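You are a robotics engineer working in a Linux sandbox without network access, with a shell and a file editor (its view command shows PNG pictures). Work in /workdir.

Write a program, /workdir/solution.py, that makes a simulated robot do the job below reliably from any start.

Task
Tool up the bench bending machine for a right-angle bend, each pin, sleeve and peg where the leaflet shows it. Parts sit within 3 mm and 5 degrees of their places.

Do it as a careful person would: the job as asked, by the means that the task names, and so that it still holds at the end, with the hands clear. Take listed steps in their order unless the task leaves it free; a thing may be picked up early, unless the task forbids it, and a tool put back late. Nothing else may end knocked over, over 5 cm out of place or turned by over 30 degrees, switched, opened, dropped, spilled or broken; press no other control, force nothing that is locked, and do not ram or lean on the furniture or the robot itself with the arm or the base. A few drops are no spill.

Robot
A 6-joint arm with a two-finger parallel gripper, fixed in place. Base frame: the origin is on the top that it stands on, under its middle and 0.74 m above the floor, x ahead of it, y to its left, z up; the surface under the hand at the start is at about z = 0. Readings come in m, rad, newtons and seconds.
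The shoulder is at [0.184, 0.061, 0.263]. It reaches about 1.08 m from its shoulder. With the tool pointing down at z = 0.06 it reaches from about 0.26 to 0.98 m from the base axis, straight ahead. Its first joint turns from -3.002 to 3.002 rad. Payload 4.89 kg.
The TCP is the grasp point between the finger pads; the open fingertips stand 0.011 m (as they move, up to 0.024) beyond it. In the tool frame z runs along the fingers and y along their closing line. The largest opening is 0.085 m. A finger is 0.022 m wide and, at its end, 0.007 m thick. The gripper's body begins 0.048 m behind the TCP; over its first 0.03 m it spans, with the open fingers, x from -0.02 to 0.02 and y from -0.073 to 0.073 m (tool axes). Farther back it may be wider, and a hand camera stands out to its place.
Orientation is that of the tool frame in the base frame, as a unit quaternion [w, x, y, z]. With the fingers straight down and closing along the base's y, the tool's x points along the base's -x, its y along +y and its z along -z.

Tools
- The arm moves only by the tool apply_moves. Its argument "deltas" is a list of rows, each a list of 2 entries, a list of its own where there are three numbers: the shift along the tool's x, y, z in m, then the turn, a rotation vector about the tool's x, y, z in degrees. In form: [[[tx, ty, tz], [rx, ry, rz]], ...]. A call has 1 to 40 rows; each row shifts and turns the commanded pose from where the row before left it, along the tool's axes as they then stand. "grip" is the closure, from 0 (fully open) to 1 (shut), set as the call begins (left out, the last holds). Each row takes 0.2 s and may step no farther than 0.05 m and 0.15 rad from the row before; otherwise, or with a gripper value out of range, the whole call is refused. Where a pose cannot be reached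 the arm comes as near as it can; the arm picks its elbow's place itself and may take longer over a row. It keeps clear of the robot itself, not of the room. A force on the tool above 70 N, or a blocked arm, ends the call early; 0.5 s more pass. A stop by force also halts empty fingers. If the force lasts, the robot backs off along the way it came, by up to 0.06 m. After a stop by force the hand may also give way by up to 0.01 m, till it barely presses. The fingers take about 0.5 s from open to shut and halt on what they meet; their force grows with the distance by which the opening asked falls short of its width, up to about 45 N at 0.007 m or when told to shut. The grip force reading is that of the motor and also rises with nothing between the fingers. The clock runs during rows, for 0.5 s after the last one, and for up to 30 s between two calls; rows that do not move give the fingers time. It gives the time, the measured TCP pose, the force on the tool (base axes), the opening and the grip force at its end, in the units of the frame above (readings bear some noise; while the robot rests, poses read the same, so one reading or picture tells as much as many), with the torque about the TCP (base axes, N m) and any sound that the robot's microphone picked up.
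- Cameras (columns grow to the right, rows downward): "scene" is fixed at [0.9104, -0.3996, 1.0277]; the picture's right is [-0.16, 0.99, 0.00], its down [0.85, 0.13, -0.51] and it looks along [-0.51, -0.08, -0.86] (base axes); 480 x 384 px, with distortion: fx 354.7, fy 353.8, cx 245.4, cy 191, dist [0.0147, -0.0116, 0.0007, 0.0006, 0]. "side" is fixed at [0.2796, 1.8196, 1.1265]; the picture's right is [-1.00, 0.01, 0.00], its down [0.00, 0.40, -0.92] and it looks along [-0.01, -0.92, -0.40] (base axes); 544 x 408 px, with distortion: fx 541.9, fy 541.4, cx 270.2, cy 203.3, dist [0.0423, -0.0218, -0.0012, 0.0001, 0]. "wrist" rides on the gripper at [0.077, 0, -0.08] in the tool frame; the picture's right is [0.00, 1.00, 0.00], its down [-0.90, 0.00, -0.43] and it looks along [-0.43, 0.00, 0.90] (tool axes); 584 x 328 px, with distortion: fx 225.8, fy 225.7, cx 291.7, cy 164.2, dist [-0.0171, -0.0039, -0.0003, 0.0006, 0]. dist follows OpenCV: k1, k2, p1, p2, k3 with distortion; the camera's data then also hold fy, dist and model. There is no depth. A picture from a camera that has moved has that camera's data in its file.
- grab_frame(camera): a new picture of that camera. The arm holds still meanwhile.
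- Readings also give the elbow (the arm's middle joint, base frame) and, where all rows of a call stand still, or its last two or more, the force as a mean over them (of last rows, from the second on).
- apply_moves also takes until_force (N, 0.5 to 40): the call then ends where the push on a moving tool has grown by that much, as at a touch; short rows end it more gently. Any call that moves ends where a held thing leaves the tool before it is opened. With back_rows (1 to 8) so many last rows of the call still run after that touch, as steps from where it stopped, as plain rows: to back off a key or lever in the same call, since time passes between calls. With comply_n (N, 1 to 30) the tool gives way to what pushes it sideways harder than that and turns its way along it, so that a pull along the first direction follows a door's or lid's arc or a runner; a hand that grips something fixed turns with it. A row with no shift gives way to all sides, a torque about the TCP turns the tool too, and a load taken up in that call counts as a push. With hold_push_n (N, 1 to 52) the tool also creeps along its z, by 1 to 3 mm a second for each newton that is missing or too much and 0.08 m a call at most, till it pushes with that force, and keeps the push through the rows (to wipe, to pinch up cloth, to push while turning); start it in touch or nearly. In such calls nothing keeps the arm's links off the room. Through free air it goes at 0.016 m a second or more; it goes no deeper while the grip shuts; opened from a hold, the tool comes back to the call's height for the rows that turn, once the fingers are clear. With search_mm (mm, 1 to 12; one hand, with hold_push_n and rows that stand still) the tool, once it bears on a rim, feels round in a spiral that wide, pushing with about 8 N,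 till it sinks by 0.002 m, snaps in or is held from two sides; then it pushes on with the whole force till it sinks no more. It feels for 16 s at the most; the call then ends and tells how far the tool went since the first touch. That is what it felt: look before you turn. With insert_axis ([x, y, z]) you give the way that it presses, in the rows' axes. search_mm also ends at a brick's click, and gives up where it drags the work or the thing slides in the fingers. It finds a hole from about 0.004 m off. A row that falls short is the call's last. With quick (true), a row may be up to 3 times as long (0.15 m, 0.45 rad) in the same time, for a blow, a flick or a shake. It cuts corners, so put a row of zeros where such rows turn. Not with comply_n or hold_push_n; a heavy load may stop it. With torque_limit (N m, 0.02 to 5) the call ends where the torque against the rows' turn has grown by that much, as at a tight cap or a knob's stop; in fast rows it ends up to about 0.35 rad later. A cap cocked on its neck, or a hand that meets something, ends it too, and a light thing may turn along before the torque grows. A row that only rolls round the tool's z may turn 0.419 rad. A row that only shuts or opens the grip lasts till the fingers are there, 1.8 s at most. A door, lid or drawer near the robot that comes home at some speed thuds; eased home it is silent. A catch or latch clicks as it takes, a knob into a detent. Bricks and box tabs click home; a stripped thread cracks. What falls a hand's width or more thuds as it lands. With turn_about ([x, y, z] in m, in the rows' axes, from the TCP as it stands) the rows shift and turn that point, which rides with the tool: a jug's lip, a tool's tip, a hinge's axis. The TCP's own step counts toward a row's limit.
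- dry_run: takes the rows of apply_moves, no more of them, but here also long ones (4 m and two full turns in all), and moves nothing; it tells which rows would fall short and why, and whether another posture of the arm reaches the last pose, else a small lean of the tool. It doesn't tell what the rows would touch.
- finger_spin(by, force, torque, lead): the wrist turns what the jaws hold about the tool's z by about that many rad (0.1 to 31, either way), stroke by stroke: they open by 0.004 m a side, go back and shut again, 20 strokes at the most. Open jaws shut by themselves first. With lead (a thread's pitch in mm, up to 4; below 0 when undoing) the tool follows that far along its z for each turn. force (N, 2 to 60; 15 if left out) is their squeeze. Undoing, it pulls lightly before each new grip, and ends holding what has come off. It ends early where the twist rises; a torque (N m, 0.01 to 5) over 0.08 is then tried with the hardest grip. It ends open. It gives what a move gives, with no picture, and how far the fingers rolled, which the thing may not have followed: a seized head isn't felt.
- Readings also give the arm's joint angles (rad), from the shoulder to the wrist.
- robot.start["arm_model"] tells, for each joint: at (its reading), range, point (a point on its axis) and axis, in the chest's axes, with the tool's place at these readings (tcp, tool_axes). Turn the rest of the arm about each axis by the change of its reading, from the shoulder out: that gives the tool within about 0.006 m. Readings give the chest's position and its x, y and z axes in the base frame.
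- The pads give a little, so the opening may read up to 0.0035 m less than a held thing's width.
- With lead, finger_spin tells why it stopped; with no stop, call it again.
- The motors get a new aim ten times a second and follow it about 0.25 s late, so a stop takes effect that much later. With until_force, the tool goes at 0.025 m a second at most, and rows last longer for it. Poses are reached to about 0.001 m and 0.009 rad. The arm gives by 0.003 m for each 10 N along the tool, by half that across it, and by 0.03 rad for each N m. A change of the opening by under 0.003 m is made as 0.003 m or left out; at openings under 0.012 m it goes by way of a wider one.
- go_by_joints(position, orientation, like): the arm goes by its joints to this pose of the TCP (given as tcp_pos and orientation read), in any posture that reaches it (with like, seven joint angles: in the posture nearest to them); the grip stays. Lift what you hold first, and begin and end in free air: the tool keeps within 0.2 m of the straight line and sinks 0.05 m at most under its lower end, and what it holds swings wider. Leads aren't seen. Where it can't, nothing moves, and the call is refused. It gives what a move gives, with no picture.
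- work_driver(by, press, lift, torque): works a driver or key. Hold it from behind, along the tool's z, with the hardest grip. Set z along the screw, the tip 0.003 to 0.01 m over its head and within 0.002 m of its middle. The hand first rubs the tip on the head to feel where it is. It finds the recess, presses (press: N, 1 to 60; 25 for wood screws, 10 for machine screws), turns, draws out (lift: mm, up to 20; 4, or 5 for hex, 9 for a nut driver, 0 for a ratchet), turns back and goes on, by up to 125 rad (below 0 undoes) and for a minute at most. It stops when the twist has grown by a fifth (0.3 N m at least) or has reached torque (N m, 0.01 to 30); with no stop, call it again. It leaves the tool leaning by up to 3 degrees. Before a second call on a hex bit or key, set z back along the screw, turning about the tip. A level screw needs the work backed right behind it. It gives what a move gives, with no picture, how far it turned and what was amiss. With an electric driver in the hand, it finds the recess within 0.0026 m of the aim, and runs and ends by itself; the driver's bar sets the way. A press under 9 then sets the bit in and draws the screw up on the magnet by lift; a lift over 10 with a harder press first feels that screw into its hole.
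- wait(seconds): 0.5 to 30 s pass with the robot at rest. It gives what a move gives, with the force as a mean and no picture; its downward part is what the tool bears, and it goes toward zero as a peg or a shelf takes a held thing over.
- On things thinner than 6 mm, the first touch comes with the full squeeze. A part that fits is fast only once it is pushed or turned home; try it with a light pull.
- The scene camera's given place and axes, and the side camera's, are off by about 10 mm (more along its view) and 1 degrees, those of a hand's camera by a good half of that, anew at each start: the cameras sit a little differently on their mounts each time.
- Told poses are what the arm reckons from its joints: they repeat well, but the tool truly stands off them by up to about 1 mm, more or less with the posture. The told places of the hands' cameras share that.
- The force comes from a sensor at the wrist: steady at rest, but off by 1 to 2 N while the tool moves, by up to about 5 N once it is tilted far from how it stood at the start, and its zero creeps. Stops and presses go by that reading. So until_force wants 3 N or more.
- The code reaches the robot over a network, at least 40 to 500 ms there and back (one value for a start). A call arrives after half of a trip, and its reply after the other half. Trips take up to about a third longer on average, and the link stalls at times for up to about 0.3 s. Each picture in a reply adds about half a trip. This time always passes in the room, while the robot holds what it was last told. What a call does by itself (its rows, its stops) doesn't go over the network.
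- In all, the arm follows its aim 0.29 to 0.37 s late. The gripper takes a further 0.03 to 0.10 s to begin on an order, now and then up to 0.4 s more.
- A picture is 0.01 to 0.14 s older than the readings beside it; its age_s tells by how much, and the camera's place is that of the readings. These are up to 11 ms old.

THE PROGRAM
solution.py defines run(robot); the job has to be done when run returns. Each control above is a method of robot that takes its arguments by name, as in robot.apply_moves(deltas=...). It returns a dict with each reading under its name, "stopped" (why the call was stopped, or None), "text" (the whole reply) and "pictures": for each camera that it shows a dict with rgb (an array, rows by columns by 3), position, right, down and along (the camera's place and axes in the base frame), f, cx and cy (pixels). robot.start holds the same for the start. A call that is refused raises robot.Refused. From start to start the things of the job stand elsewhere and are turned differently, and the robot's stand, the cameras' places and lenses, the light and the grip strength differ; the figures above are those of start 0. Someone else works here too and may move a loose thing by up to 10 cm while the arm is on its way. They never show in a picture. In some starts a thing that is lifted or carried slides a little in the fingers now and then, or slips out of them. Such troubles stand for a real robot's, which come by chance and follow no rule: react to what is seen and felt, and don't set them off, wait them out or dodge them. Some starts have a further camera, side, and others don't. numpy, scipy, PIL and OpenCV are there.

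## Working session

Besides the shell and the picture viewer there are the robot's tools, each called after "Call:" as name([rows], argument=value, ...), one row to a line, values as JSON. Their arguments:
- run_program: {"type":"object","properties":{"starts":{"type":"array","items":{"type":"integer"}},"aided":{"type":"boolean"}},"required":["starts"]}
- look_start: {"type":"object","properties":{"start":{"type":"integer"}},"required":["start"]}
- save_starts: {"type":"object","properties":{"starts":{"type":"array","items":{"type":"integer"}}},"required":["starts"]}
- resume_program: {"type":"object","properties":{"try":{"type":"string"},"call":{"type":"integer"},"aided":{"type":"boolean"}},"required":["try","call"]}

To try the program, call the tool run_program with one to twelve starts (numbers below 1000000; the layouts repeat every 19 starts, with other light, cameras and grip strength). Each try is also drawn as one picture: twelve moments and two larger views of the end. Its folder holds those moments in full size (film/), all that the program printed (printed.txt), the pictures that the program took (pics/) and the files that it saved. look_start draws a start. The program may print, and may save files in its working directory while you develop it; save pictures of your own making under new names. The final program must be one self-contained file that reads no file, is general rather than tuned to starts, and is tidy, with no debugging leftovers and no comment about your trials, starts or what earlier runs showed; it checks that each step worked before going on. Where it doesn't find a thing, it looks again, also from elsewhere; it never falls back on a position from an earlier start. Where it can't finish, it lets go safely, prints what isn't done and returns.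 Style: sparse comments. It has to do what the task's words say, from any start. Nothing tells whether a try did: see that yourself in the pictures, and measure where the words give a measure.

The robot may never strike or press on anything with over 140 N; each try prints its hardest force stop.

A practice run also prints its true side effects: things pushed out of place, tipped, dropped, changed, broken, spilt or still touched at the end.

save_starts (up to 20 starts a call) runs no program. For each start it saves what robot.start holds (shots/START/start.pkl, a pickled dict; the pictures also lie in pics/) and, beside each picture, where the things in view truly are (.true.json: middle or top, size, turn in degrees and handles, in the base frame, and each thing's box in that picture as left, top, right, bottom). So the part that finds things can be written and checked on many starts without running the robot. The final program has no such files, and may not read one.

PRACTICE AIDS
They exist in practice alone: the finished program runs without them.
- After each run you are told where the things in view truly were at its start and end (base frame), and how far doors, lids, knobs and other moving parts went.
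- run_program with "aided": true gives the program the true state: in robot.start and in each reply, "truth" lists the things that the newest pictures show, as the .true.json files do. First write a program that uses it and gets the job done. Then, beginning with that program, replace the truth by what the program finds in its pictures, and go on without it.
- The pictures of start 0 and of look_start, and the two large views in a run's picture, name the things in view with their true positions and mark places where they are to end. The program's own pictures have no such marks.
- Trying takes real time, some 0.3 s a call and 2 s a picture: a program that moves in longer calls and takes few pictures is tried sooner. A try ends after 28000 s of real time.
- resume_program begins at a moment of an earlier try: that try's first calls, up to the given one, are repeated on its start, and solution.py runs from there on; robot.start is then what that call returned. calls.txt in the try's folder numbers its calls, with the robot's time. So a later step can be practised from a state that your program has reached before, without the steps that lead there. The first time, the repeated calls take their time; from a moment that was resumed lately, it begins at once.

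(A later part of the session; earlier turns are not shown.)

```bash
cd /workdir && cat src/30_camera.py src/50_robot.py
```

```text
# ---------------------------------------------------------------- pictures

CAMERA_PLACE = np.array([0.077, 0.0, -0.08])
CAMERA_AXES = np.array([[0, 1, 0], unit([-0.903, 0, -0.43]), unit([-0.43, 0, 0.903])]).T


class View:
    """A picture and where it was taken from; mount is the correction to the told place."""

    def __init__(self, picture):
        self.rgb = np.asarray(picture['rgb'])
        self.size = np.array(self.rgb.shape[1::-1])
        u, _, v = np.linalg.svd(np.array([picture['right'], picture['down'], picture['along']], float).T)
        self.told = np.array(picture['position'], float), u @ v
        self.focal = np.array([picture['f'], picture.get('fy', picture['f'])])
        self.middle = np.array([picture['cx'], picture['cy']])
        self.dist = np.array(picture.get('dist', np.zeros(5)), float)
        self.usable = np.ones(self.rgb.shape[:2], np.uint8)
        self.mount(np.zeros(6))

    @cached_property
    def tints(self):
        red, green, blue = cv2.split(np.log(cv2.GaussianBlur(self.rgb.astype(np.float32), (0, 0), 0.7) + 10))
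        return cv2.merge([red - green, blue - green, (red + green + blue) / 3])

    @cached_property
    def edges(self):
        """Doubled direction of the edges, whatever their contrast: a broad field and a sharp one."""
        gx, gy = (cv2.Sobel(self.tints, cv2.CV_32F, k, 1 - k) for k in (1, 0))
        noise = np.maximum(np.median(np.hypot(gx, gy)[::3, ::3], (0, 1)), 0.02) * np.float32([1, 1, 1.3])
        gx, gy = gx / noise, gy / noise
        tensor = cv2.merge([(gx * gx - gy * gy).sum(2), (2 * gx * gy).sum(2), (gx * gx + gy * gy).sum(2)])
        broad = cv2.GaussianBlur(tensor, (0, 0), 1)
        ridge = cv2.dilate(tensor[..., 2], np.ones((3, 3))) + cv2.blur(tensor[..., 2], (7, 7)) / 4
        return broad[..., :2] / (broad[..., 2:] + 12), tensor[..., :2] / (ridge[..., None] + 20)

    def mount(self, correction):
        (p, axes), self.correction = self.told, correction
        self.p, self.axes = p + axes @ correction[:3], axes @ turn(correction[3:])

    def lens(self, local):
        """Pixels of points given in the camera's axes."""
        x, y = np.moveaxis(local[..., :2] / np.maximum(local[..., 2:], 1e-4), -1, 0)
        k1, k2, p1, p2, k3 = self.dist
        r2 = np.minimum(x * x + y * y, 2.5)
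        gain = 1 + r2 * (k1 + r2 * (k2 + r2 * k3))
        bent = np.stack([x * gain + 2 * p1 * x * y + p2 * (r2 + 2 * x * x),
                         y * gain + 2 * p2 * x * y + p1 * (r2 + 2 * y * y)], -1)
        return bent * self.focal + self.middle

    def project(self, points):
        return self.lens((np.asarray(points, float) - self.p) @ self.axes)

    def shows(self, pixels):
        u, v = np.moveaxis(np.clip(np.rint(pixels), 0, self.size - 1).astype(int), -1, 0)
        return (self.usable[v, u] > 0) & np.all((pixels > 1) & (pixels < self.size - 2), -1)

    def mask_hand(self, opening):
        balls = hand_balls(opening)
        local = ((balls[:, :3] - CAMERA_PLACE) @ CAMERA_AXES - self.correction[:3]) @ turn(self.correction[3:])
        rim = unit(np.array(list(itertools.product((-1, 0.01, 1), repeat=3))))
        self.usable[:] = 1
        for side, (low, high) in itertools.product((1, -1), ((-0.025, 1), (-0.045, -0.005), (-0.08, -0.025))):
            pick = (balls[:, 1] * side > 0) & (balls[:, 2] > low) & (balls[:, 2] < high)
            outline = self.lens(local[pick, None] + rim * (balls[pick, 3] + 0.002)[:, None, None])
            cv2.fillConvexPoly(self.usable, cv2.convexHull(np.int32(np.clip(outline, -2e3, 2e3)).reshape(-1, 2)), 0)

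    def mask_arm(self, q):
        centres, radii = body_balls(q)
        local = (centres - self.p) @ self.axes
        ahead = local[:, 2] > np.maximum(radii, 0.5 * norm(local))
        for pixel, size in zip(self.lens(local[ahead]), (radii * norm(local) / local[:, 2] ** 2)[ahead] * self.focal[0]):
            cv2.circle(self.usable, np.int32(pixel).tolist(), int(size), 0, -1)

    def rays(self, size):
        u, v = np.meshgrid(*[(np.arange(n) + 0.5) * full / n - 0.5 for n, full in zip(size, self.size)])
        flat = cv2.undistortPoints((np.dstack([u, v]).reshape(-1, 1, 2) - self.middle) / self.focal, np.eye(3), self.dist)
        return unit(planar(flat[:, 0, 0], flat[:, 0, 1], 1)) @ self.axes.T

    def sample(self, image, points):
        return pick_pixels(image, self.project(points))


def pick_pixels(image, pixels):
    """The image's values between its pixels; zero outside of it."""
    flat = pixels.reshape(-1, 2).astype(np.float32)
    padded = np.concatenate([flat, np.zeros((1000 - len(flat) % 1000, 2), np.float32)]).reshape(-1, 1000, 2)
    values = cv2.remap(image, padded, None, cv2.INTER_LINEAR)
    return values.reshape(-1, *image.shape[2:])[:len(flat)].reshape(pixels.shape[:-1] + image.shape[2:])


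def grid(centre, span, step, z):
    ticks = np.arange(-span, span + step / 2, step)
    return planar(centre[0] + ticks, centre[1] + ticks[:, None], z)


def machine_drawing(step):
    x, y = np.meshgrid(np.arange(-0.16, 0.1601, 0.001), np.arange(-0.13, 0.1301, 0.001))
    image = np.full(x.shape + (3,), (205, 160, 90), np.float32)
    image[np.abs(x) > 0.117] = 125, 110, 98
    image[np.hypot(x, y) < 0.1015] = 30, 25, 20
    image[np.hypot(x, y) < 0.0995] = 165, 145, 122
    for hx, hy, radius in HOLES:
        image[np.hypot(x - hx, y - hy) < radius] = 35, 33, 32
    for lx, ly in ((-0.098, 0.102), (0.024, 0.119), (0.098, 0.102)):
        image[(np.abs(x - lx) < 0.014) & (np.abs(y - ly) < 0.007)] = 215, 210, 205
    return cv2.resize(image, (round(0.32 / step), round(0.26 / step)), interpolation=cv2.INTER_AREA)


def warmth_and_detail(image):
    image = image.astype(np.float32) + 8
    light = np.log(image.sum(2))
    return (cv2.GaussianBlur((image[..., 0] - image[..., 2]) / image.sum(2), (0, 0), 0.7),
            cv2.GaussianBlur(light, (0, 0), 0.7) - cv2.GaussianBlur(light, (0, 0), 3.5))


def match_machine(view, centre, span, step, yaws):
    """Best match of the machine's top in a picture: (score, frame)."""
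    points = grid(centre, span, step, TOP)
    n = len(points)
    flat = view.sample(view.rgb, points)
    flat[~view.shows(view.project(points))] = np.median(view.rgb, (0, 1))
    grain = np.random.default_rng(0).normal(0, 0.002, (n, n)).astype(np.float32)
    pairs = list(zip(warmth_and_detail(flat), warmth_and_detail(machine_drawing(step))))
    best = (-1, None)
    for yaw in yaws:
        spin = cv2.getRotationMatrix2D((n / 2, n / 2), np.degrees(yaw), 1)
        scores = sum(cv2.matchTemplate(cv2.warpAffine(seen, spin, (n, n)) + grain, drawn, cv2.TM_CCOEFF_NORMED)
                     for seen, drawn in pairs) / 2
        _, score, _, corner = cv2.minMaxLoc(scores)
        if score > best[0]:
            middle = np.array(corner) + (np.array(pairs[0][1].shape[::-1]) - 1) / 2
            x, y = cv2.invertAffineTransform(spin) @ np.r_[middle, 1] * step + points[0, 0, :2]
            best = score, Frame(x, y, yaw)
    return best


def find_hole(view, light, centre, radius, span=0.004):
    """Middle of a dark hole in the machine's top near centre, from its rim; None if unclear."""
    angles = np.linspace(0, 2 * np.pi, 36, endpoint=False)
    spokes, rows = planar(np.cos(angles), np.sin(angles), 0), np.arange(36)
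    basis = np.c_[spokes[:, :2], np.ones(36)]
    for _ in range(3):
        steps = radius + np.linspace(-min(span, radius), span, 41)
        pixels = view.project(centre + spokes[:, None] * steps[:, None])
        if not view.shows(pixels).all():
            return None
        slope = np.gradient(map_coordinates(light, [pixels[..., 1], pixels[..., 0]], order=3, prefilter=False), axis=1)
        peak = np.clip(slope.argmax(1), 1, 39)
        a, b, c = (slope[rows, peak + k] for k in (-1, 0, 1))
        rim = steps[peak] + np.clip(0.5 * (a - c) / (a - 2 * b + c - 1e-12), -1, 1) * (steps[1] - steps[0])
        weight = np.ones(36)
        for _ in range(5):
            fit = np.linalg.lstsq(basis * weight[:, None], rim * weight, rcond=None)[0]
            miss = rim - basis @ fit
            weight = 1 / np.sqrt(1 + (miss / 0.0003) ** 2)
        centre, span = centre + [fit[0], fit[1], 0], 0.003
    if np.percentile(np.abs(miss), 85) < 0.0005 and abs(fit[2] - radius) < 0.0012:
        return centre


def sight_holes(view, machine, holes):
    """(place in the machine, pixel) for each of the holes that the picture shows clearly."""
    light = (view.rgb[..., :2].mean(2, dtype=np.float32) / 255) ** 2.2
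    local = planar(holes[:, 0], holes[:, 1], TOP)
    places = machine.world(local)
    fair = view.shows(view.project(places)) & (norm(places - view.p) < 0.55) & (unit(view.p - places)[:, 2] > 0.6)
    if fair.sum() < 4:
        return []
    angles = np.linspace(0, 2 * np.pi, 12, endpoint=False)
    rims = planar(np.cos(angles), np.sin(angles), 0) * holes[fair, 2, None, None]
    shifts = grid((0, 0), 0.018, 0.0015, 0).reshape(-1, 1, 3)
    inner, outer = (view.sample(np.sqrt(light), (places[fair, None] + k * rims).reshape(-1, 3) + shifts) for k in (0.7, 1.3))
    shift = shifts[np.argmax((outer - inner).sum(1)), 0]
    found = [(at, find_hole(view, light, place + shift, radius))
             for at, place, radius in zip(local[fair], places[fair], holes[fair, 2])]
    return [(at, view.project(centre)) for at, centre in found if centre is not None]


def calibrate(sightings, machine, mount):
    """The machine's place and the hand camera's mount that explain the holes seen."""
    def misses(x):
        frame, out = Frame(*x[6:9]), [x[:3] / 0.03, x[3:6] / 0.06, x[9:] / 0.002]
        for view, holes, pixels in sightings:
            view.mount(x[:6])
            out.append((view.project(frame.world(holes) + x[9] * UP) - pixels).ravel())
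        return np.concatenate(out)

    fit = least_squares(misses, np.r_[mount, machine.origin[:2], machine.yaw, 0], x_scale=0.001, loss='soft_l1', f_scale=0.3)
    return Frame(*fit.x[6:9]), fit.x[:6]


# ---------------------------------------------------------------- driving the robot

STILL = [[0, 0, 0], [0, 0, 0]]


class Arm:
    """Keeps track of the commanded pose, from which the rows of a move count."""

    def __init__(self, robot):
        self.robot = robot
        self.read(robot.start)
        self.aim = self.p, self.axes

    def read(self, reply):
        w, x, y, z = reply['orientation']
        self.p, self.axes = np.array(reply['tcp_pos'], float), Rotation.from_quat([x, y, z, w]).as_matrix()
        self.q = np.delete(np.array(reply['joint angles'], float), 2)
        self.opening, self.force = float(reply['opening']), np.array(reply['contact_force'], float)
        self.stopped, self.text = reply['stopped'], reply['text']

    def move(self, rows, **options):
        try:
            self.read(self.robot.apply_moves(deltas=rows, **options))
        except self.robot.Refused as refusal:
            raise Trouble('a move was refused: %s' % refusal)

    def rows(self, poses, step, swing):
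        rows, (p, axes) = [], self.aim
        for next_p, next_axes in poses:
            rotvec = turn_between(axes, next_axes)
            count = int(max(norm(next_p - p) / step, norm(rotvec) / swing)) + 1
            for k in range(count):
                shift = (axes @ turn(rotvec * k / count)).T @ (next_p - p) / count
                rows.append([shift.tolist(), np.degrees(rotvec / count).tolist()])
            p, axes = next_p, next_axes
        return rows

    def follow(self, poses, step=0.045, swing=0.14, **options):
        """Runs through the poses; False if the arm stopped or fell short."""
        rows = self.rows(poses, step, swing)
        for first in range(0, len(rows), 40):
            self.move(rows[first:first + 40], **options)
            if self.stopped or 'out of reach' in self.text:
                self.aim = self.p, self.axes
                return False
        self.aim = poses[-1]
        if norm(self.p - self.aim[0]) > 0.0025 or norm(turn_between(self.axes, self.aim[1])) > 0.015:
            self.aim = self.p, self.axes
        return True

    def line(self, p, axes=None, step=0.02, **options):
        return self.follow([(np.array(p, float), self.aim[1] if axes is None else axes)], step, 0.08, **options)

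    def settle(self, p, axes, point):
        """Nudges the aim until a point that rides with the tool is where the pose would put it."""
        for _ in range(3):
            miss = p + axes @ point - self.p - self.axes @ point
            if norm(miss) < 0.0004 or not self.line(self.aim[0] + 0.7 * miss):
                break

    def grip(self, width):
        self.move([STILL], grip=float(np.clip(1 - width / OPEN, 0, 1)))

    def rest(self):
        self.move([STILL])

    def press(self, force, **options):
        """Pushes straight down, whichever way the hand leans."""
        self.move([STILL] * 8, hold_push_n=force, insert_axis=(-self.axes[2]).tolist(), **options)
        self.aim = self.p, self.axes

    def swing(self, q):
        p, axes = forward(q)
        x, y, z, w = Rotation.from_matrix(axes).as_quat().tolist()
        try:
            self.read(self.robot.go_by_joints(position=p.tolist(), orientation=[w, x, y, z], like=np.insert(q, 2, 0).tolist()))
        except self.robot.Refused:
            return False
        self.aim = (p, axes) if norm(self.p - p) < 0.0025 else (self.p, self.axes)
        if self.stopped:
            raise Trouble('stopped on the way: %s' % self.stopped)
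        return self.q[4] * q[4] > 0


def poses_along(a, b, step=0.04, swing=0.12):
    """Tool poses on the straight way between two postures, one to a row, easing in and out."""
    q = np.linspace(a, b, 60)
    p, axes = forward(q)
    turns = Rotation.from_matrix(np.swapaxes(axes[:-1], 1, 2) @ axes[1:]).magnitude()
    effort = np.r_[0, np.cumsum(np.max([norm(np.diff(p, axis=0)) / step, turns / swing,
                                        np.abs(np.diff(q, axis=0)).max(1) / 0.16], 0))]
    paces = np.r_[0.4, np.ones(int(effort[-1])), 0.4]
    share = np.interp(np.cumsum(paces) / paces.sum() * effort[-1], effort, np.linspace(0, 1, 60))
    return list(zip(*forward(a + share[:, None] * (b - a))))
```

```bash
cd /workdir && cat src/40_parts.py
```

```text
# ---------------------------------------------------------------- finding things

WOOD = tint((0.37, -0.14, 0), (0.04, 0.04, 0.5))
PAPER = tint((0.16, 0.13, 0.45), (0.05, 0.06, 0.35), 1)
BARE = tint((0, 0, 0), (0.035, 0.04, 1))


def bench_grid(machine, step):
    (x0, y0), (x1, y1) = BENCH
    return machine.world(planar(np.arange(x0, x1, step), np.arange(y0, y1, step)[:, None], 0))


def bench_tint(views, machine):
    spots = bench_grid(machine, 0.02).reshape(-1, 3)
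    local = np.abs(machine.local(spots)[:, :2] + (0, 0.07))
    spots = spots[np.any(local > 0.23, 1) & np.all(local < (0.45, 0.27), 1) & (plate_gap(spots) > 0.08)]
    return np.median(np.vstack([view.sample(view.tints, spots)[view.shows(view.project(spots))] for view in views]), 0)


def outline(kind, centres, axes, eye, count):
    """Strokes along the rims and flanks of parts: points, directions, which face the eye, which are rims."""
    along = np.einsum('ni,ni->n', eye - centres, axes)[:, None]
    off = eye - centres - along * axes + 1e-9
    out, toward = norm(off)[:, None], unit(off)
    rows = []
    for low, high, radius in kind.stack:
        flank = np.arccos(np.minimum(radius / out, 1))
        angles = np.linspace(0, 2 * np.pi, round(count * np.sqrt(radius / 0.02)), endpoint=False)[None] + 0.1
        for end, sign in ((low, -1), (high, 1)):
            fillet = kind.fillet * (abs(end) == kind.stack[-1][1]) * min(radius / 0.007, 1)
            flat, steep = out * np.cos(angles) - radius, (along - end) * sign
            slope = np.where(flat * steep < 0, np.arctan2(np.abs(flat), np.abs(steep)), np.pi / 4)
            if kind is not PEG:
                slope = np.pi / 2 * ((steep > 0) | (slope > np.pi / 4))
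            rows.append((radius - fillet * (1 - np.cos(slope)), angles, end - sign * fillet * (1 - np.sin(slope)),
                         1, (flat > 0) | (steep > 0.2 * out)))
            if kind.bore:
                rows.append((kind.bore, angles[:, ::2], end, 1, steep > 0.4 * out))
        heights = np.linspace(low, high, 3 + int(count * (high - low) / 0.12))[None, 1:-1]
        rows += [(radius, side * flank, heights, 0, out > radius) for side in (1, -1)]
    radius, angle, height, rim, seen = (np.hstack(column) for column in zip(*[np.broadcast_arrays(*row) for row in rows]))
    cos, sin = np.cos(angle), np.sin(angle)
    for low, high, wider in kind.stack[1:]:
        share = np.clip((low - height) / (along - height), 0, 1)
        behind = np.hypot(radius * cos * (1 - share) + out * share, radius * sin * (1 - share)) < wider - 0.0005
        seen &= ~(behind & (height < low + 1e-6) & (along > low))
    basis = np.stack([toward, np.cross(axes, toward), axes], 1)
    points = centres[:, None] + planar(radius * cos, radius * sin, height) @ basis
    return points, planar(-sin * rim, cos * rim, 1 - rim) @ basis, seen, rim


def skin(kind, centres, axes, eye):
    """Points of parts that show their colour."""
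    low, high, radius = kind.stack[-1]
    if kind is PIN:
        return centres[:, None] + np.linspace(low + 0.004, high - 0.004, 4)[:, None] * axes[:, None]
    toward = unit(np.cross(axes, eye - centres + 1e-9))
    ring = np.stack([toward, -toward, np.cross(toward, axes), np.cross(axes, toward)], 1)
    if kind is PEG:
        return (centres + 0.012 * axes)[:, None] + 0.007 * ring
    end = np.clip(np.einsum('ni,ni->n', unit(eye - centres), axes) * 3, -1, 1) * (high - 0.002)
    return (centres + end[:, None] * axes)[:, None] + (radius + kind.bore) / 2 * ring


def resting_poses(kind, spots, leaning, floor):
    """Ways for a part to stand, lie or lean over the spots: centres and axes."""
    half, radius = kind.stack[-1][1:]
    axes = [UP] + [-UP] * (kind is PEG)
    for slope in (0, 0.4, 0.9, -0.6)[:1 + leaning * (2 + (kind is PEG))]:
        headings = np.arange(0, 6.28 if slope or kind is PEG else 3.14, np.pi / (12 if kind is PIN and not slope else 6))
        axes += list(planar(np.cos(headings) * np.cos(slope), np.sin(headings) * np.cos(slope), np.sin(slope)))
    axes, spots = np.tile(axes, (len(spots), 1)), np.repeat(spots, len(axes), 0)
    line = np.linspace(-half, half, 5)[:, None] * axes[:, None]
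    ground = floor(spots[:, None] + 0.9 * line * (axes[:, None, 2:] != 0))
    centres = spots + ((ground - line[..., 2]).max(1) + radius * norm(axes[:, :2]))[:, None] * UP
    upright = np.abs(axes[:, 2]) > 0.99
    propped = upright | (axes[:, 2] == 0) | (np.ptp(ground, axis=1) > 0.008) | (kind is PEG)
    sunk = upright & (ground[:, 2] > (0.1 if kind.bore else 0.02))
    return (np.vstack([centres[propped], centres[sunk] - (0.048 if kind.bore else 0.025) * UP]),
            np.vstack([axes[propped], axes[sunk]]))


def climb(score, start, spread, rng, rounds, count):
    """Random search that narrows in on the best scoring values."""
    best, shape = np.array(start, float), np.diag(np.square(spread))
    for _ in range(rounds):
        tries = best + np.r_[[0 * best], rng.normal(size=(count, len(best))) @ np.linalg.cholesky(shape).T]
        elite = tries[np.argsort(-score(tries))[:count // 8]]
        weights = 0.7 ** np.arange(len(elite))
        best = np.average(elite, 0, weights)
        shape = 0.25 * shape + 0.75 * (elite - best).T * weights @ (elite - best) / weights.sum()
    return best


class Finder:
    """Matches shapes and colours in a few pictures, leaving out what known things hide."""

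    def __init__(self, views, world, bench):
        self.views, self.world, self.rng = views, world, np.random.default_rng(0)
        self.colours, self.edges = [], []
        for view in views:
            size = view.size // 3
            depth = world.march(view.p, view.rays(size)).reshape(size[::-1]).astype(np.float32)
            depth = cv2.resize(depth, view.size.tolist()) * view.usable
            self.colours.append(np.dstack([view.tints - np.float32(bench), depth]))
            self.edges.append([np.dstack([field, depth]) for field in view.edges])

    def likeness(self, k, points, colour):
        """How like the colour the points look in picture k, and which of them it shows."""
        view = self.views[k]
        pixels = view.project(points)
        values = pick_pixels(self.colours[k], pixels)
        return colour(values[..., :3], pick_pixels(view.rgb, pixels)[..., 1] > 232), norm(points - view.p) < values[..., 3] + 0.005

    def colour(self, points_for, colour):
        """Likeness at the points, averaged over the pictures that show them, and how many do."""
        total, count = 0, 0
        for k, view in enumerate(self.views):
            like, shown = self.likeness(k, points_for(view.p), colour)
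            total, count = total + shown * like, count + shown
        return total / (count + 0.05), count

    def red_overlap(self, centres, axes):
        """How well the red patch in the pictures coincides with the head and collar of pegs, from 0 to 1."""
        def shadow(low, high, radius):
            beyond = np.abs(u - ((low + high) / 2 - 0.012) * sin) - (high - low) / 2 * sin
            return (np.abs(v) < radius) & (beyond < np.abs(cos) * np.sqrt(np.abs(radius ** 2 - v ** 2)))

        u, v, _ = rot(Z, 0.4) @ grid((0, 0), 0.021, 0.003, 0).reshape(-1, 3).T
        heads, sums = centres + 0.012 * axes, np.zeros((2, len(centres)))
        for k, view in enumerate(self.views):
            n = np.flatnonzero(view.shows(view.project(heads)))
            sight = heads[n] - view.p
            across = unit(np.cross(sight, axes[n]) + 1e-9)
            ahead = np.cross(across, unit(sight))
            sin, cos = (np.einsum('ni,ni->n', way, axes[n])[:, None] for way in (ahead, unit(sight)))
            tip, shank = (shadow(-0.024, end, 0.004) & (cos > 0) for end in (-0.008, -0.002))
            inside = (shadow(-0.002, 0.0235, 0.008) | shadow(0.0065, 0.02, 0.0108)) & ~tip
            red, shown = self.likeness(k, heads[n, None] + u[:, None] * ahead[:, None] + v[:, None] * across[:, None], redness)
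            sums[:, n] += np.sum([red * inside, np.maximum(red, inside & shown)] * (tip | ~shank), 2) / norm(sight) ** 2
        return sums[0] / (sums[1] + 1)

    def strokes(self, strokes_for, centres, sharp, margin=0.6):
        """How well outlines lie on edges, from 0 to 1; their rims have to fit as well as the rest."""
        sums, full = np.zeros((4, len(centres))), np.full(len(centres), 1e-9)
        for view, fields in zip(self.views, self.edges):
            k = np.flatnonzero(np.all(np.abs(view.project(centres) / view.size - 0.5) < margin, 1))
            points, directions, seen, rim = strokes_for(k, view.p)
            local, pointing = (points - view.p) @ view.axes, directions @ view.axes
            dx, dy = np.moveaxis(pointing[..., :2] * local[..., 2:] - local[..., :2] * pointing[..., 2:], -1, 0)
            values, far, length = pick_pixels(fields[sharp], view.lens(local)), norm(local), np.hypot(dx, dy) + 1e-9
            weight = seen * length / (far + 0.05) ** 3
            full[k] = np.maximum(full[k], weight.sum(1))
            weight *= far < values[..., 2] + 0.005
            fit = weight * (values[..., 0] * (dy * dy - dx * dx) - values[..., 1] * 2 * dx * dy) / length ** 2
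            sums[:, k] += fit.sum(1), weight.sum(1), (fit * rim).sum(1), (weight * rim).sum(1)
        whole, rims = sums[0] / (sums[1] + 0.25 * full), sums[2] / (sums[3] + 0.12 * full)
        return np.minimum(whole, 0.3 * whole + 0.8 * rims)

    def shape(self, kind, centres, axes, sharp=1, count=24):
        fit = self.strokes(lambda k, eye: outline(kind, centres[k], axes[k], eye, count), centres, sharp)
        return (fit + 0.15) * (self.red_overlap(centres, axes) / 0.9) ** 3 if kind is PEG else fit

    def hue(self, kind, centres, axes):
        like, count = self.colour(lambda eye: skin(kind, centres, axes, eye), kind.colour)
        return (like * count).sum(1) / (count.sum(1) + 0.01)

    def vacant(self, kind, centres):
        gaps = [part.gap(centres) for part in self.world.parts if not (kind.bore and part.kind is PIN)]
        return np.min(gaps + [np.ones(len(centres))], 0) > 0.005

    def merit(self, part):
        args = part.kind, part.centre[None], part.axis[None]
        return float((self.shape(*args) * np.sqrt(self.hue(*args)) * self.vacant(*args[:2]))[0])

    def fit(self, part, shifts, turns=()):
        """The part, shifted and turned by about the given vectors until its outline fits best."""
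        shifts, turns = np.reshape(shifts, (-1, 3)), np.reshape(turns, (-1, 3))

        def posed(x):
            return part.centre + x[:, :len(shifts)] @ shifts, unit(part.axis + np.cross(x[:, len(shifts):] @ turns, part.axis))

        x = np.zeros(len(shifts) + len(turns))
        for sharp, spread in ((0, 1), (1, 0.25)):
            x = climb(lambda x: self.shape(part.kind, *posed(x), sharp, 16 + 12 * sharp) - 0.004 * norm(x) ** 2,
                      x, spread + 0 * x, self.rng, 3 + len(x), 16 * len(x) + 16)
        centres, axes = posed(x[None])
        return Part(part.kind, centres[0], axes[0])

    def refit(self, part):
        """Fits a part in space, and sets it square if it plainly stands or lies on something."""
        side = unit(np.cross(part.axis, [0.02, 0.01, 1]))
        part = self.fit(part, 0.003 * np.eye(3), 0.12 * np.array([side, np.cross(side, part.axis)]))
        level = abs(part.axis[2]) < 0.5
        axis = unit(part.axis * ([1, 1, 0] if level else UP))
        floors = [0]
        for top, holes, gap in ((HOLDER[1][2], (0.004, 0.006), self.world.holder_gap), (TOP, (TOP - HOLE_DEPTH, TOP - 0.022), self.world.machine_gap)):
            if gap(part.centre * [1, 1, 0] + 0.02 * UP) < 0.003:
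                floors += [top] + list(holes) * (not level and not part.kind.bore)
        merit = (0.8 if part.kind.bore else 0.9) * self.merit(part) * self.world.bears(part)
        options = [((1 if part.kind is not PEG else 0.65 if axis[2] < 0 else 0.9) * merit, part)]
        for off in np.array(floors) + (part.radius if level else part.half) - part.centre[2]:
            if axis @ part.axis > 0.96 and abs(off) < 0.006:
                plain = self.fit(Part(part.kind, part.centre + off * UP, axis), 0.002 * np.eye(3)[:2], [0.06 * UP] * int(level))
                options.append((self.merit(plain), plain))
        best, part = best_of(options)
        return max(best, merit), part

    def seek(self, kind, anywhere, near, distance, mirages=()):
        """The likeliest part of a kind near a place, on the bench or else anywhere: (merit, part)."""
        world, step = self.world, 0.004
        spots = bench_grid(world.machine, step)
        floor = np.float32(world.height(spots))
        half = kind.stack[-1][1]
        cores = [spots + (floor + height)[..., None] * UP for height in (0.01, min(2 * half - 0.008, 0.04))]
        bare, count = np.min([self.colour(lambda eye: core, BARE) for core in cores], 0)
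        like = np.max([self.colour(lambda eye: core, kind.colour)[0] for core in cores], 0)
        good = cv2.dilate(like * (bare < 0.7) * (count > 0), np.ones((1, 1) if kind is PIN else (7, 7))) > 0.3
        good &= (floor < (0.125 if anywhere else 0.035)) & (norm((spots - near)[..., :2]) < distance) & (plate_gap(spots) > 0)
        if world.leaflet:
            good &= world.leaflet_gap(spots) > 0
        centres, axes = resting_poses(kind, spots[good], anywhere,
                                      lambda at: pick_pixels(floor, (world.machine.local(at)[..., :2] - BENCH[0]) / step))
        scores = np.sqrt(self.hue(kind, centres, axes)) * self.vacant(kind, centres)
        for mirage in mirages:
            scores *= (mirage.kind is not kind) | (norm(centres - mirage.centre) > 0.02) | (np.abs(axes @ mirage.axis) < 0.8)
        centres, axes, scores, found = centres[scores > 0.55], axes[scores > 0.55], scores[scores > 0.55], []
        for first in range(0, len(scores), 2000):
            chunk = slice(first, first + 2000)
            scores[chunk] *= self.shape(kind, centres[chunk], axes[chunk], 0, 10)
        enough = max((0.4 if kind is PEG else 0.7) * scores.max(initial=0), 0.1)
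        while len(found) < 5 and scores.max(initial=0) > enough:
            k = np.argmax(scores)
            found.append(self.refit(Part(kind, centres[k], axes[k])))
            scores[(norm(centres - centres[k]) < 0.025) & (axes @ axes[k] > 0.6)] = -1
        return best_of(found)

    def in_hand(self, part, ahead, doubt):
        """A held part as it is seen: where it was gripped, slid down, or, less likely, slid aside."""
        def shifted(shifts):
            centres = part.centre + shifts.reshape(-1, 3)
            args = part.kind, centres, np.tile(part.axis, (len(centres), 1))
            return Part(part.kind, centres[np.argmax(self.shape(*args, 0) * np.sqrt(self.hue(*args)))], part.axis)

        drops = np.arange(-0.032, 0.002, 0.001)[:, None] * UP
        options = [(1, self.fit(part, 0.0004 * ahead)), (0.92, self.fit(shifted(drops), 0.001 * UP)),
                   (0.95 if doubt else 0.68, self.fit(shifted(drops + np.arange(-15, 16)[:, None, None] * 0.0015 * ahead),
                                                      [0.001 * ahead, 0.001 * UP]))]
        return best_of([(0.08, part)] + [(odds * self.merit(seen), seen) for odds, seen in options])[1]

    def shows(self, part):
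        _, count = self.colour(lambda eye: skin(part.kind, part.centre[None], part.axis[None], eye), part.kind.colour)
        return np.mean(count > 0) > 0.7

    def misses(self, part, faint):
        """Whether the pictures show the place of a part, and next to nothing of it there."""
        return self.shows(part) and self.merit(self.fit(part, 0.002 * np.eye(3)[:2])) < faint

    def frame(self, start, corners, spread=0.004):
        """Fits the closed line through the corners to edges: (merit, frame)."""
        ends = np.roll(corners, 1, 0)
        line, ways = string_of(corners, ends, 14)[:, 1:-1].reshape(-1, 3), np.repeat(unit(ends - corners), 12, 0)

        def score(x, sharp):
            points, directions = placed(x, line), placed(x * [0, 0, 1], ways)
            return self.strokes(lambda k, eye: (points[k], directions[k], 1, 1), points[:, 0], sharp, np.inf)

        best = climb(lambda x: score(x, 0), start, (spread, spread, 0.04), self.rng, 6, 160)
        best = climb(lambda x: score(x, 1), best, (0.001, 0.001, 0.01), self.rng, 5, 60)
        return score(best[None], 1)[0], Frame(*best)

    def patches(self, poses, inner, outer, colour, count):
        """Yields poses in which a colour covers the inner points and not the outer ones."""
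        def share(points):
            like, shown = self.colour(lambda eye: points, colour)
            return ((like - 0.4) * (shown > 0)).mean(1)

        def score(x):
            return share(placed(x, inner)) - share(placed(x, outer))

        scores = np.concatenate([score(chunk) for chunk in np.array_split(poses, 20)])
        for _ in range(count):
            start = poses[np.argmax(scores)]
            scores[norm((poses - start) * [1, 1, 0.2]) < 0.05] = -1
            best = climb(score, start, (0.015, 0.015, 0.1), self.rng, 7, 80)
            if score(best[None])[0] > 0.25:
                yield best

    def holder(self):
        spots = bench_grid(self.world.machine, 0.01).reshape(-1, 3)
        spots = spots[self.colour(lambda eye: spots + HOLDER[1][2] * UP, WOOD)[0] > 0.4]
        if len(spots) < 20:
            return best_of([])
        top = np.array([(-1, -1, 1), (1, -1, 1), (1, 1, 1), (-1, 1, 1)]) * HOLDER[1]
        ring = string_of(top, np.roll(top, 1, 0), 5)[:, 1:].reshape(-1, 3)
        poses = self.patches(np.vstack([spots + yaw * UP for yaw in np.arange(6) * np.pi / 12]),
                             np.vstack([ring * [k, k, 1] for k in (0.3, 0.85)]), ring * [1.3, 1.3, 1], WOOD, 2)
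        return best_of([self.frame(pose + yaw * UP, top) for pose in poses for yaw in (0, np.pi / 2)])

    def leaflet(self):
        def face(x, slope):
            return planar(x, np.multiply(slope, 0.5), np.multiply(slope, 0.866)).reshape(-1, 3)

        machine, rows = self.world.machine, [[0.01], [0.05], [0.1], [0.15], [0.22]]
        spots = bench_grid(machine, 0.025).reshape(-1, 3)
        poses = np.vstack([spots + (machine.yaw + yaw) * UP for yaw in np.arange(-3, 4) * 0.2])
        outer = np.vstack([face([-0.235, -0.22, 0.22, 0.235], rows), planar(np.linspace(-0.2, 0.2, 8), -0.012, 0)])
        poses = self.patches(poses, face([-0.203, -0.19, -0.1, 0, 0.1, 0.19, 0.203], rows), outer, PAPER, 6)
        corners = face([-0.21, 0.21, 0.21, -0.21], [0.002, 0.002, 0.297, 0.297])
        return best_of([self.frame(pose, corners, 0.007) for pose in poses])


def best_of(options):
    return max(options, key=lambda option: option[0], default=(0, None))


def placed(poses, points):
    """The points as they lie in each of the frames (x, y, yaw)."""
    return points @ np.swapaxes(rot(Z, poses[:, 2]), 1, 2) + (poses * [1, 1, 0])[:, None]
```

```bash
cd /workdir && sed -n 1,290p src/60_job.py
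```

```text
# ---------------------------------------------------------------- the job

# The leaflet's steps. A slot's height is that of the part's middle; depth is how far it goes in or over.
Slot = namedtuple('Slot', 'step kind name place height depth')
SETUP = [Slot(0, PIN, 'in the centre of the turntable', (0, 0), 0.081, 0.030),
         Slot(0, PIN, 'front right in the turntable', (0.058, -0.058), 0.081, 0.030),
         Slot(0, PIN, 'in the left rail', (-0.138, -0.058), 0.081, 0.030),
         Slot(1, STOP, 'on the pin in the left rail', (-0.138, -0.058), 0.091, 0.048),
         Slot(1, ROLLER, 'on the front right pin', (0.058, -0.058), 0.087, 0.048),
         Slot(1, FORMER, 'on the centre pin', (0, 0), 0.087, 0.048),
         Slot(2, PEG, 'in the 90 degree hole', (0, 0.114), 0.074, 0.022)]
KINDS = (FORMER, PEG, STOP, ROLLER, PIN)
SURE, LIKELY = 0.3, 0.17


class Pilot:
    """Moves the hand about the bench without touching anything, and takes pictures."""

    def __init__(self, robot):
        self.robot, self.arm, self.rng = robot, Arm(robot), np.random.default_rng(0)
        self.world, self.held, self.mount = None, None, np.zeros(6)
        self.eye = View(robot.start['pictures']['wrist'])
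        self.eye.mask_hand(OPEN)

    def posture(self):
        q = inverse(*self.arm.aim, self.arm.q[4] < 0)
        return self.arm.q if np.isnan(q[0]) else q

    def route(self, start, goal, margin=0.015):
        """A free path that stays above the loose parts, except near its ends."""
        def room(q):
            height = lowest(*forward(q), self.arm.opening, self.held) - HEADROOM
            return np.c_[self.world.clearance(q, self.arm.opening, self.held), margin + height / 4]

        first, last = room(np.array([start, goal])) - 0.001

        def free(q):
            need = np.minimum(first + 0.04 * norm(q - start)[:, None], last + 0.04 * norm(q - goal)[:, None])
            return np.all(room(q) >= np.minimum(need, margin), 1) & (np.sin(q[:, 4]) * np.sign(goal[4]) > 0.24)

        return find_path(start, goal, free, self.rng)

    def travel(self, goal):
        if goal[4] * self.arm.q[4] < 0:
            self.flip_wrist(goal)
        for _ in range(3):
            path = self.route(self.posture(), goal)
            if path is None:
                self.rise(0.04)
            elif self.arm.follow([pose for a, b in zip(path, path[1:]) for pose in poses_along(a, b)]):
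                return
            elif self.arm.stopped:
                raise Trouble('stopped on the way: %s' % self.arm.stopped)
        raise Trouble('no way there')

    def flip_wrist(self, goal):
        """Takes the wrist through its stretched posture, high up and clear of everything."""
        here = self.posture()
        middle = (here + goal) / 2
        options = np.clip(middle + self.rng.normal(0, [0.4, 0.3, 0.3, 0.4, 0, 0.3], (300, 6)), LOW, HIGH)
        sweeps = np.repeat(options[:, None], 5, 1)
        sweeps[..., 4] = np.linspace(0.35, -0.35, 5) * np.sign(here[4])
        postures = sweeps.reshape(-1, 6)
        good = self.world.clearance(postures, self.arm.opening, self.held) > 0.06
        good &= (mast_gap(postures) > 0.03) & (forward(postures)[0][:, 2] > 0.3)
        for sweep in sorted(sweeps[good.reshape(-1, 5).all(1)], key=lambda sweep: norm(sweep[2] - middle))[:3]:
            self.travel(sweep[0])
            if self.arm.swing(sweep[-1]):
                return
        raise Trouble('the wrist would not turn over')

    def rise(self, height):
        """Goes straight up, as far as that is no tighter than where the hand is."""
        p, axes = self.arm.aim
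        steps = p + np.linspace(0, height, 9)[:, None] * UP
        room = self.world.clearance(inverse(steps, np.tile(axes, (9, 1, 1)), self.arm.q[4] < 0), self.arm.opening, self.held)
        reached = np.argmin(np.r_[room > min(max(room[0], -0.02) - 0.001, 0.002), False])
        if reached > 1:
            self.arm.line(steps[reached - 1], until_force=20)

    def open_to(self, width):
        if abs(width - self.arm.opening) > 0.003:
            if self.world.clearance(self.posture(), width)[0] < 0.004:
                self.rise(0.05)
            self.arm.grip(width)

    def snap(self):
        view = View(self.robot.grab_frame(camera='wrist')['pictures']['wrist'])
        view.mount(self.mount)
        view.mask_hand(self.arm.opening)
        view.mask_arm(self.arm.q)
        return view

    def viewpoints(self, aims, distances, count):
        """Free postures from which the hand camera looks at one of the aims, with the camera's place and axes."""
        rng = self.rng
        axes = tool_axes(rng.uniform(-np.pi, np.pi, count), rng.uniform(-0.6, 0.6, count), rng.uniform(-0.35, 0.35, count))
        sight = apply(axes, unit(CAMERA_AXES[:, 2] - 0.15 * CAMERA_AXES[:, 1]))
        eyes = aims[rng.integers(len(aims), size=count)] - sight * rng.uniform(*distances, (count, 1))
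        p = eyes - apply(axes, CAMERA_PLACE)
        q = inverse(p, axes, self.arm.q[4] < 0)
        facing = np.arctan2(*(self.world.machine.origin - AXIS)[1::-1])
        good = (np.abs(np.abs(q[:, 4]) - np.pi / 2) < 0.9) & (np.abs(q[:, 0] - facing) < 1.7) & (q[:, 0] > -2.2)
        good &= lowest(p, axes, OPEN) > HEADROOM + 0.01
        good[good] = self.world.clearance(q[good], OPEN) > 0.02
        return q[good], eyes[good], axes[good] @ CAMERA_AXES

    def in_sight(self, q, eye, axes, points, skip):
        seen = self.eye.shows(self.eye.lens((points - eye) @ axes)) & (unit(eye - points)[:, 2] > 0.35)
        rays = string_of(points[seen] + 0.012 * unit(eye - points[seen]), eye + 0 * points[seen], 16)[:, :-2]
        centres, radii = body_balls(q)
        seen[seen] = (self.world.gap(rays, skip).min(1) > -0.003) & (rod_gap(centres, eye, points[seen, None]) > radii).all(1)
        return seen

    def look_at(self, spots, distances, count, need=1.0, skip=None):
        """Pictures that between them show the spots from several sides."""
        self.open_to(OPEN)
        q, eyes, axes = (each[:200] for each in self.viewpoints(spots, distances, 2500))
        if not len(q):
            return []
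        rays = eyes[:, None] - spots
        seen = np.array([self.in_sight(*option, spots, skip) for option in zip(q, eyes, axes)]) & (norm(rays) < 1.3 * distances[1])
        seen = seen * np.clip((unit(rays)[..., 2] - 0.25) / 0.4, 0, 1) ** 2
        worth, postures, views = seen * need / norm(rays) * np.exp(-0.1 * norm(q - self.arm.q))[:, None], [], []
        for _ in range(count):
            k = np.argmax(worth.sum(1))
            postures.append(q[k])
            worth *= 1 - seen[k] * (0.6 + 0.4 * np.exp(-(norm(unit(rays) - unit(rays[k])) / 0.4) ** 2))
            worth *= np.minimum(norm((axes - axes[k]).reshape(-1, 9)) / 2 + norm(eyes - eyes[k]), 1)[:, None]
        while postures:
            goal = postures.pop(np.argmin(norm((np.array(postures) - self.arm.q) * [2, 1, 1, 1, 1, 0.7])))
            try:
                self.travel(goal)
            except Trouble:
                continue
            views.append(self.snap())
        return views


class Surveyor(Pilot):
    """Finds the machine and keeps track of the things around it."""

    def __init__(self, robot):
        super().__init__(robot)
        self.sightings, self.bench, self.faint = [], None, 0.08

    def finder(self, views, without=None):
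        return Finder(views, self.world.without(without), self.bench)

    def learn(self, views):
        """Improves the machine's place and the camera's mount from the holes in the pictures."""
        for view in views:
            view.mount(self.mount)
            found = sight_holes(view, self.world.machine, HOLES)
            if len(found) >= 4:
                self.sightings.append((view, *map(np.array, zip(*found))))
                self.world.machine, self.mount = calibrate(self.sightings, self.world.machine, self.mount)
        for view in views:
            view.mount(self.mount)

    def confirm_machine(self, guess):
        self.world, self.sightings, self.mount = World(guess), [], np.zeros(6)
        for view in self.look_at(guess.world(planar([-0.15, 0.15], [[-0.12], [0.12]], TOP).reshape(-1, 3)), (0.36, 0.46), 1):
            _, frame = match_machine(view, guess.origin, 0.35, 0.003, np.radians(np.arange(0, 360, 3)))
            score, frame = match_machine(view, frame.origin, 0.22, 0.0015, frame.yaw + np.radians(np.arange(-3, 3.1, 0.5)))
            if score > 0.35:
                self.world.machine = frame
                self.learn([view])
        return self.sightings and len(self.sightings[0][1]) >= 7

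    def find_machine(self):
        arm = self.arm
        arm.line(arm.p + UP * max(0.33 - arm.p[2], 0.005), step=0.04, grip=0.0)
        views = [View(picture) for picture in self.robot.start['pictures'].values()]
        bearing = np.arctan2(*(arm.p - AXIS)[1::-1])
        for aside in (0, 0.6, -0.6, 1.2, -1.2, None):
            guesses = [match_machine(view, (0.1, 0), 1.1, 0.004, np.radians(np.arange(0, 360, 3))) for view in views]
            for score, guess in sorted(guesses, key=lambda guess: -guess[0]):
                if score > 0.38 and self.confirm_machine(guess):
                    return
            if aside is not None:
                self.world = World(Frame(*(AXIS + rot(Z, bearing)[:, 0])[:2], bearing - np.pi / 2))
                q = inverse(rot(Z, bearing + aside) @ [0.45, 0, 0.12] + AXIS, tool_axes(bearing + aside + np.pi, 0.4))
                if self.world.clearance(q, OPEN)[0] > 0:
                    self.travel(q)
                views = [self.snap()]
        raise Trouble('the machine is nowhere to be seen')

    def study_machine(self, distances, count):
        views = self.look_at(self.world.machine.world(planar(HOLES[:, 0], HOLES[:, 1], TOP)), distances, count)
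        self.learn(views)
        return views

    def scan(self, near, distance, count):
        """Pictures of the bench around a place."""
        spots = bench_grid(self.world.machine, min(distance / 6, 0.05)).reshape(-1, 3)
        spots = spots[norm((spots - near)[:, :2]) < distance]
        spots[:, 2] = self.world.height(spots) + 0.015
        spots = spots[spots[:, 2] < 0.1]
        need = 1 + 2 * (norm((spots - near)[:, :2]) < 0.6 * distance)
        return self.look_at(spots, (0.36, 0.5) if distance > 0.25 else (0.25, 0.35), count, need)

    def survey(self):
        world = self.world
        views = self.study_machine((0.3, 0.4), 2)
        for _ in range(3):
            more = self.scan(world.machine.origin, 0.75, 9)
            views += more
            self.learn(more)
            for view in views:
                view.mount(self.mount)
            self.bench = bench_tint(views, world.machine)
            if not world.leaflet:
                merit, leaflet = self.finder(views).leaflet()
                world.leaflet = leaflet if merit > SURE else None
            self.find_holder(views)
            if world.leaflet and world.holder:
                break
        world.ceiling = 0.085
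        for kind in self.missing():
            merit, part = self.finder(views).seek(kind, False, world.machine.origin, 1)
            if merit > LIKELY:
                world.parts.append(part)
                if merit < SURE or abs(part.axis[2]) not in (0, 1):
                    self.examine(part)
        world.ceiling = 0
        self.study_machine((0.17, 0.25), 3)
        self.search(world.machine.origin, [0.75] * 2)

    def find_holder(self, views):
        known, self.world.holder = self.world.holder, None
        merit, holder = self.finder(views).holder()
        self.world.holder = holder if merit > 0.4 else known

    def missing(self):
        return [kind for kind in KINDS
                for _ in range(sum(slot.kind is kind for slot in SETUP) - sum(part.kind is kind for part in self.world.parts))]

    def examine(self, part):
        """Looks closely at a part from three sides; returns it as it is found there, or None."""
        line = part.centre + np.linspace(-0.5, 1, 4)[:, None] * part.half * part.axis
        line = line[line[:, 2] >= np.minimum(self.world.without(part).height(line), line[:, 2].max())]
        finder = self.finder(self.look_at(line, (0.17, 0.27), 3, skip=part), part)
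        self.world.parts.remove(part)
        if not finder.views:
            return None
        merit, found = best_of([finder.refit(part), finder.seek(part.kind, True, part.centre, 0.05)])
        if merit > (0.2 if part.kind is PIN else LIKELY):
            self.world.parts.append(found)
            return found

    def recheck(self, views):
        """Examines the parts that seem to have left their places; returns whether there were any."""
        doubted = [part for part in self.world.parts
                   if any(view.shows(view.project(part.centre)) for view in views) and not self.slot_of(part)
                   and self.finder(views, part).misses(part, self.faint)]
        for part in doubted:
            found = self.examine(part)
            if found and norm(found.centre - part.centre) < 0.004:
                self.faint -= 0.03  # a false alarm: the pictures are poor
        return bool(doubted)

    def search(self, near, distances=(0.17, 0.35, 0.75)):
        """Looks for missing parts in widening circles."""
        mirages = []
        for distance in distances:
            if not self.missing():
                return
            views = self.scan(near, distance, 3 + int(distance * 8))
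            if not views:
                continue
            self.find_holder(views)
            self.recheck(views)
            for kind in self.missing():
                finder = self.finder(views)
                merit, part = finder.seek(kind, False, near, distance + 0.15, mirages)
                if merit < SURE:
                    merit, part = best_of([(merit, part), finder.seek(kind, True, near, distance + 0.15, mirages)])
                if merit > LIKELY:
                    self.world.parts.append(part)
                    if not self.examine(part):
                        mirages.append(part)

    def goal(self, slot):
        return Part(slot.kind, self.world.machine.world([*slot.place, slot.height]))

    def slot_of(self, part):
        for slot in SETUP:
            off = part.centre - self.goal(slot).centre
            if slot.kind is part.kind and norm(off[:2]) < 0.003 and abs(off[2]) < 0.0025 and abs(part.axis[2]) > 0.997:
```

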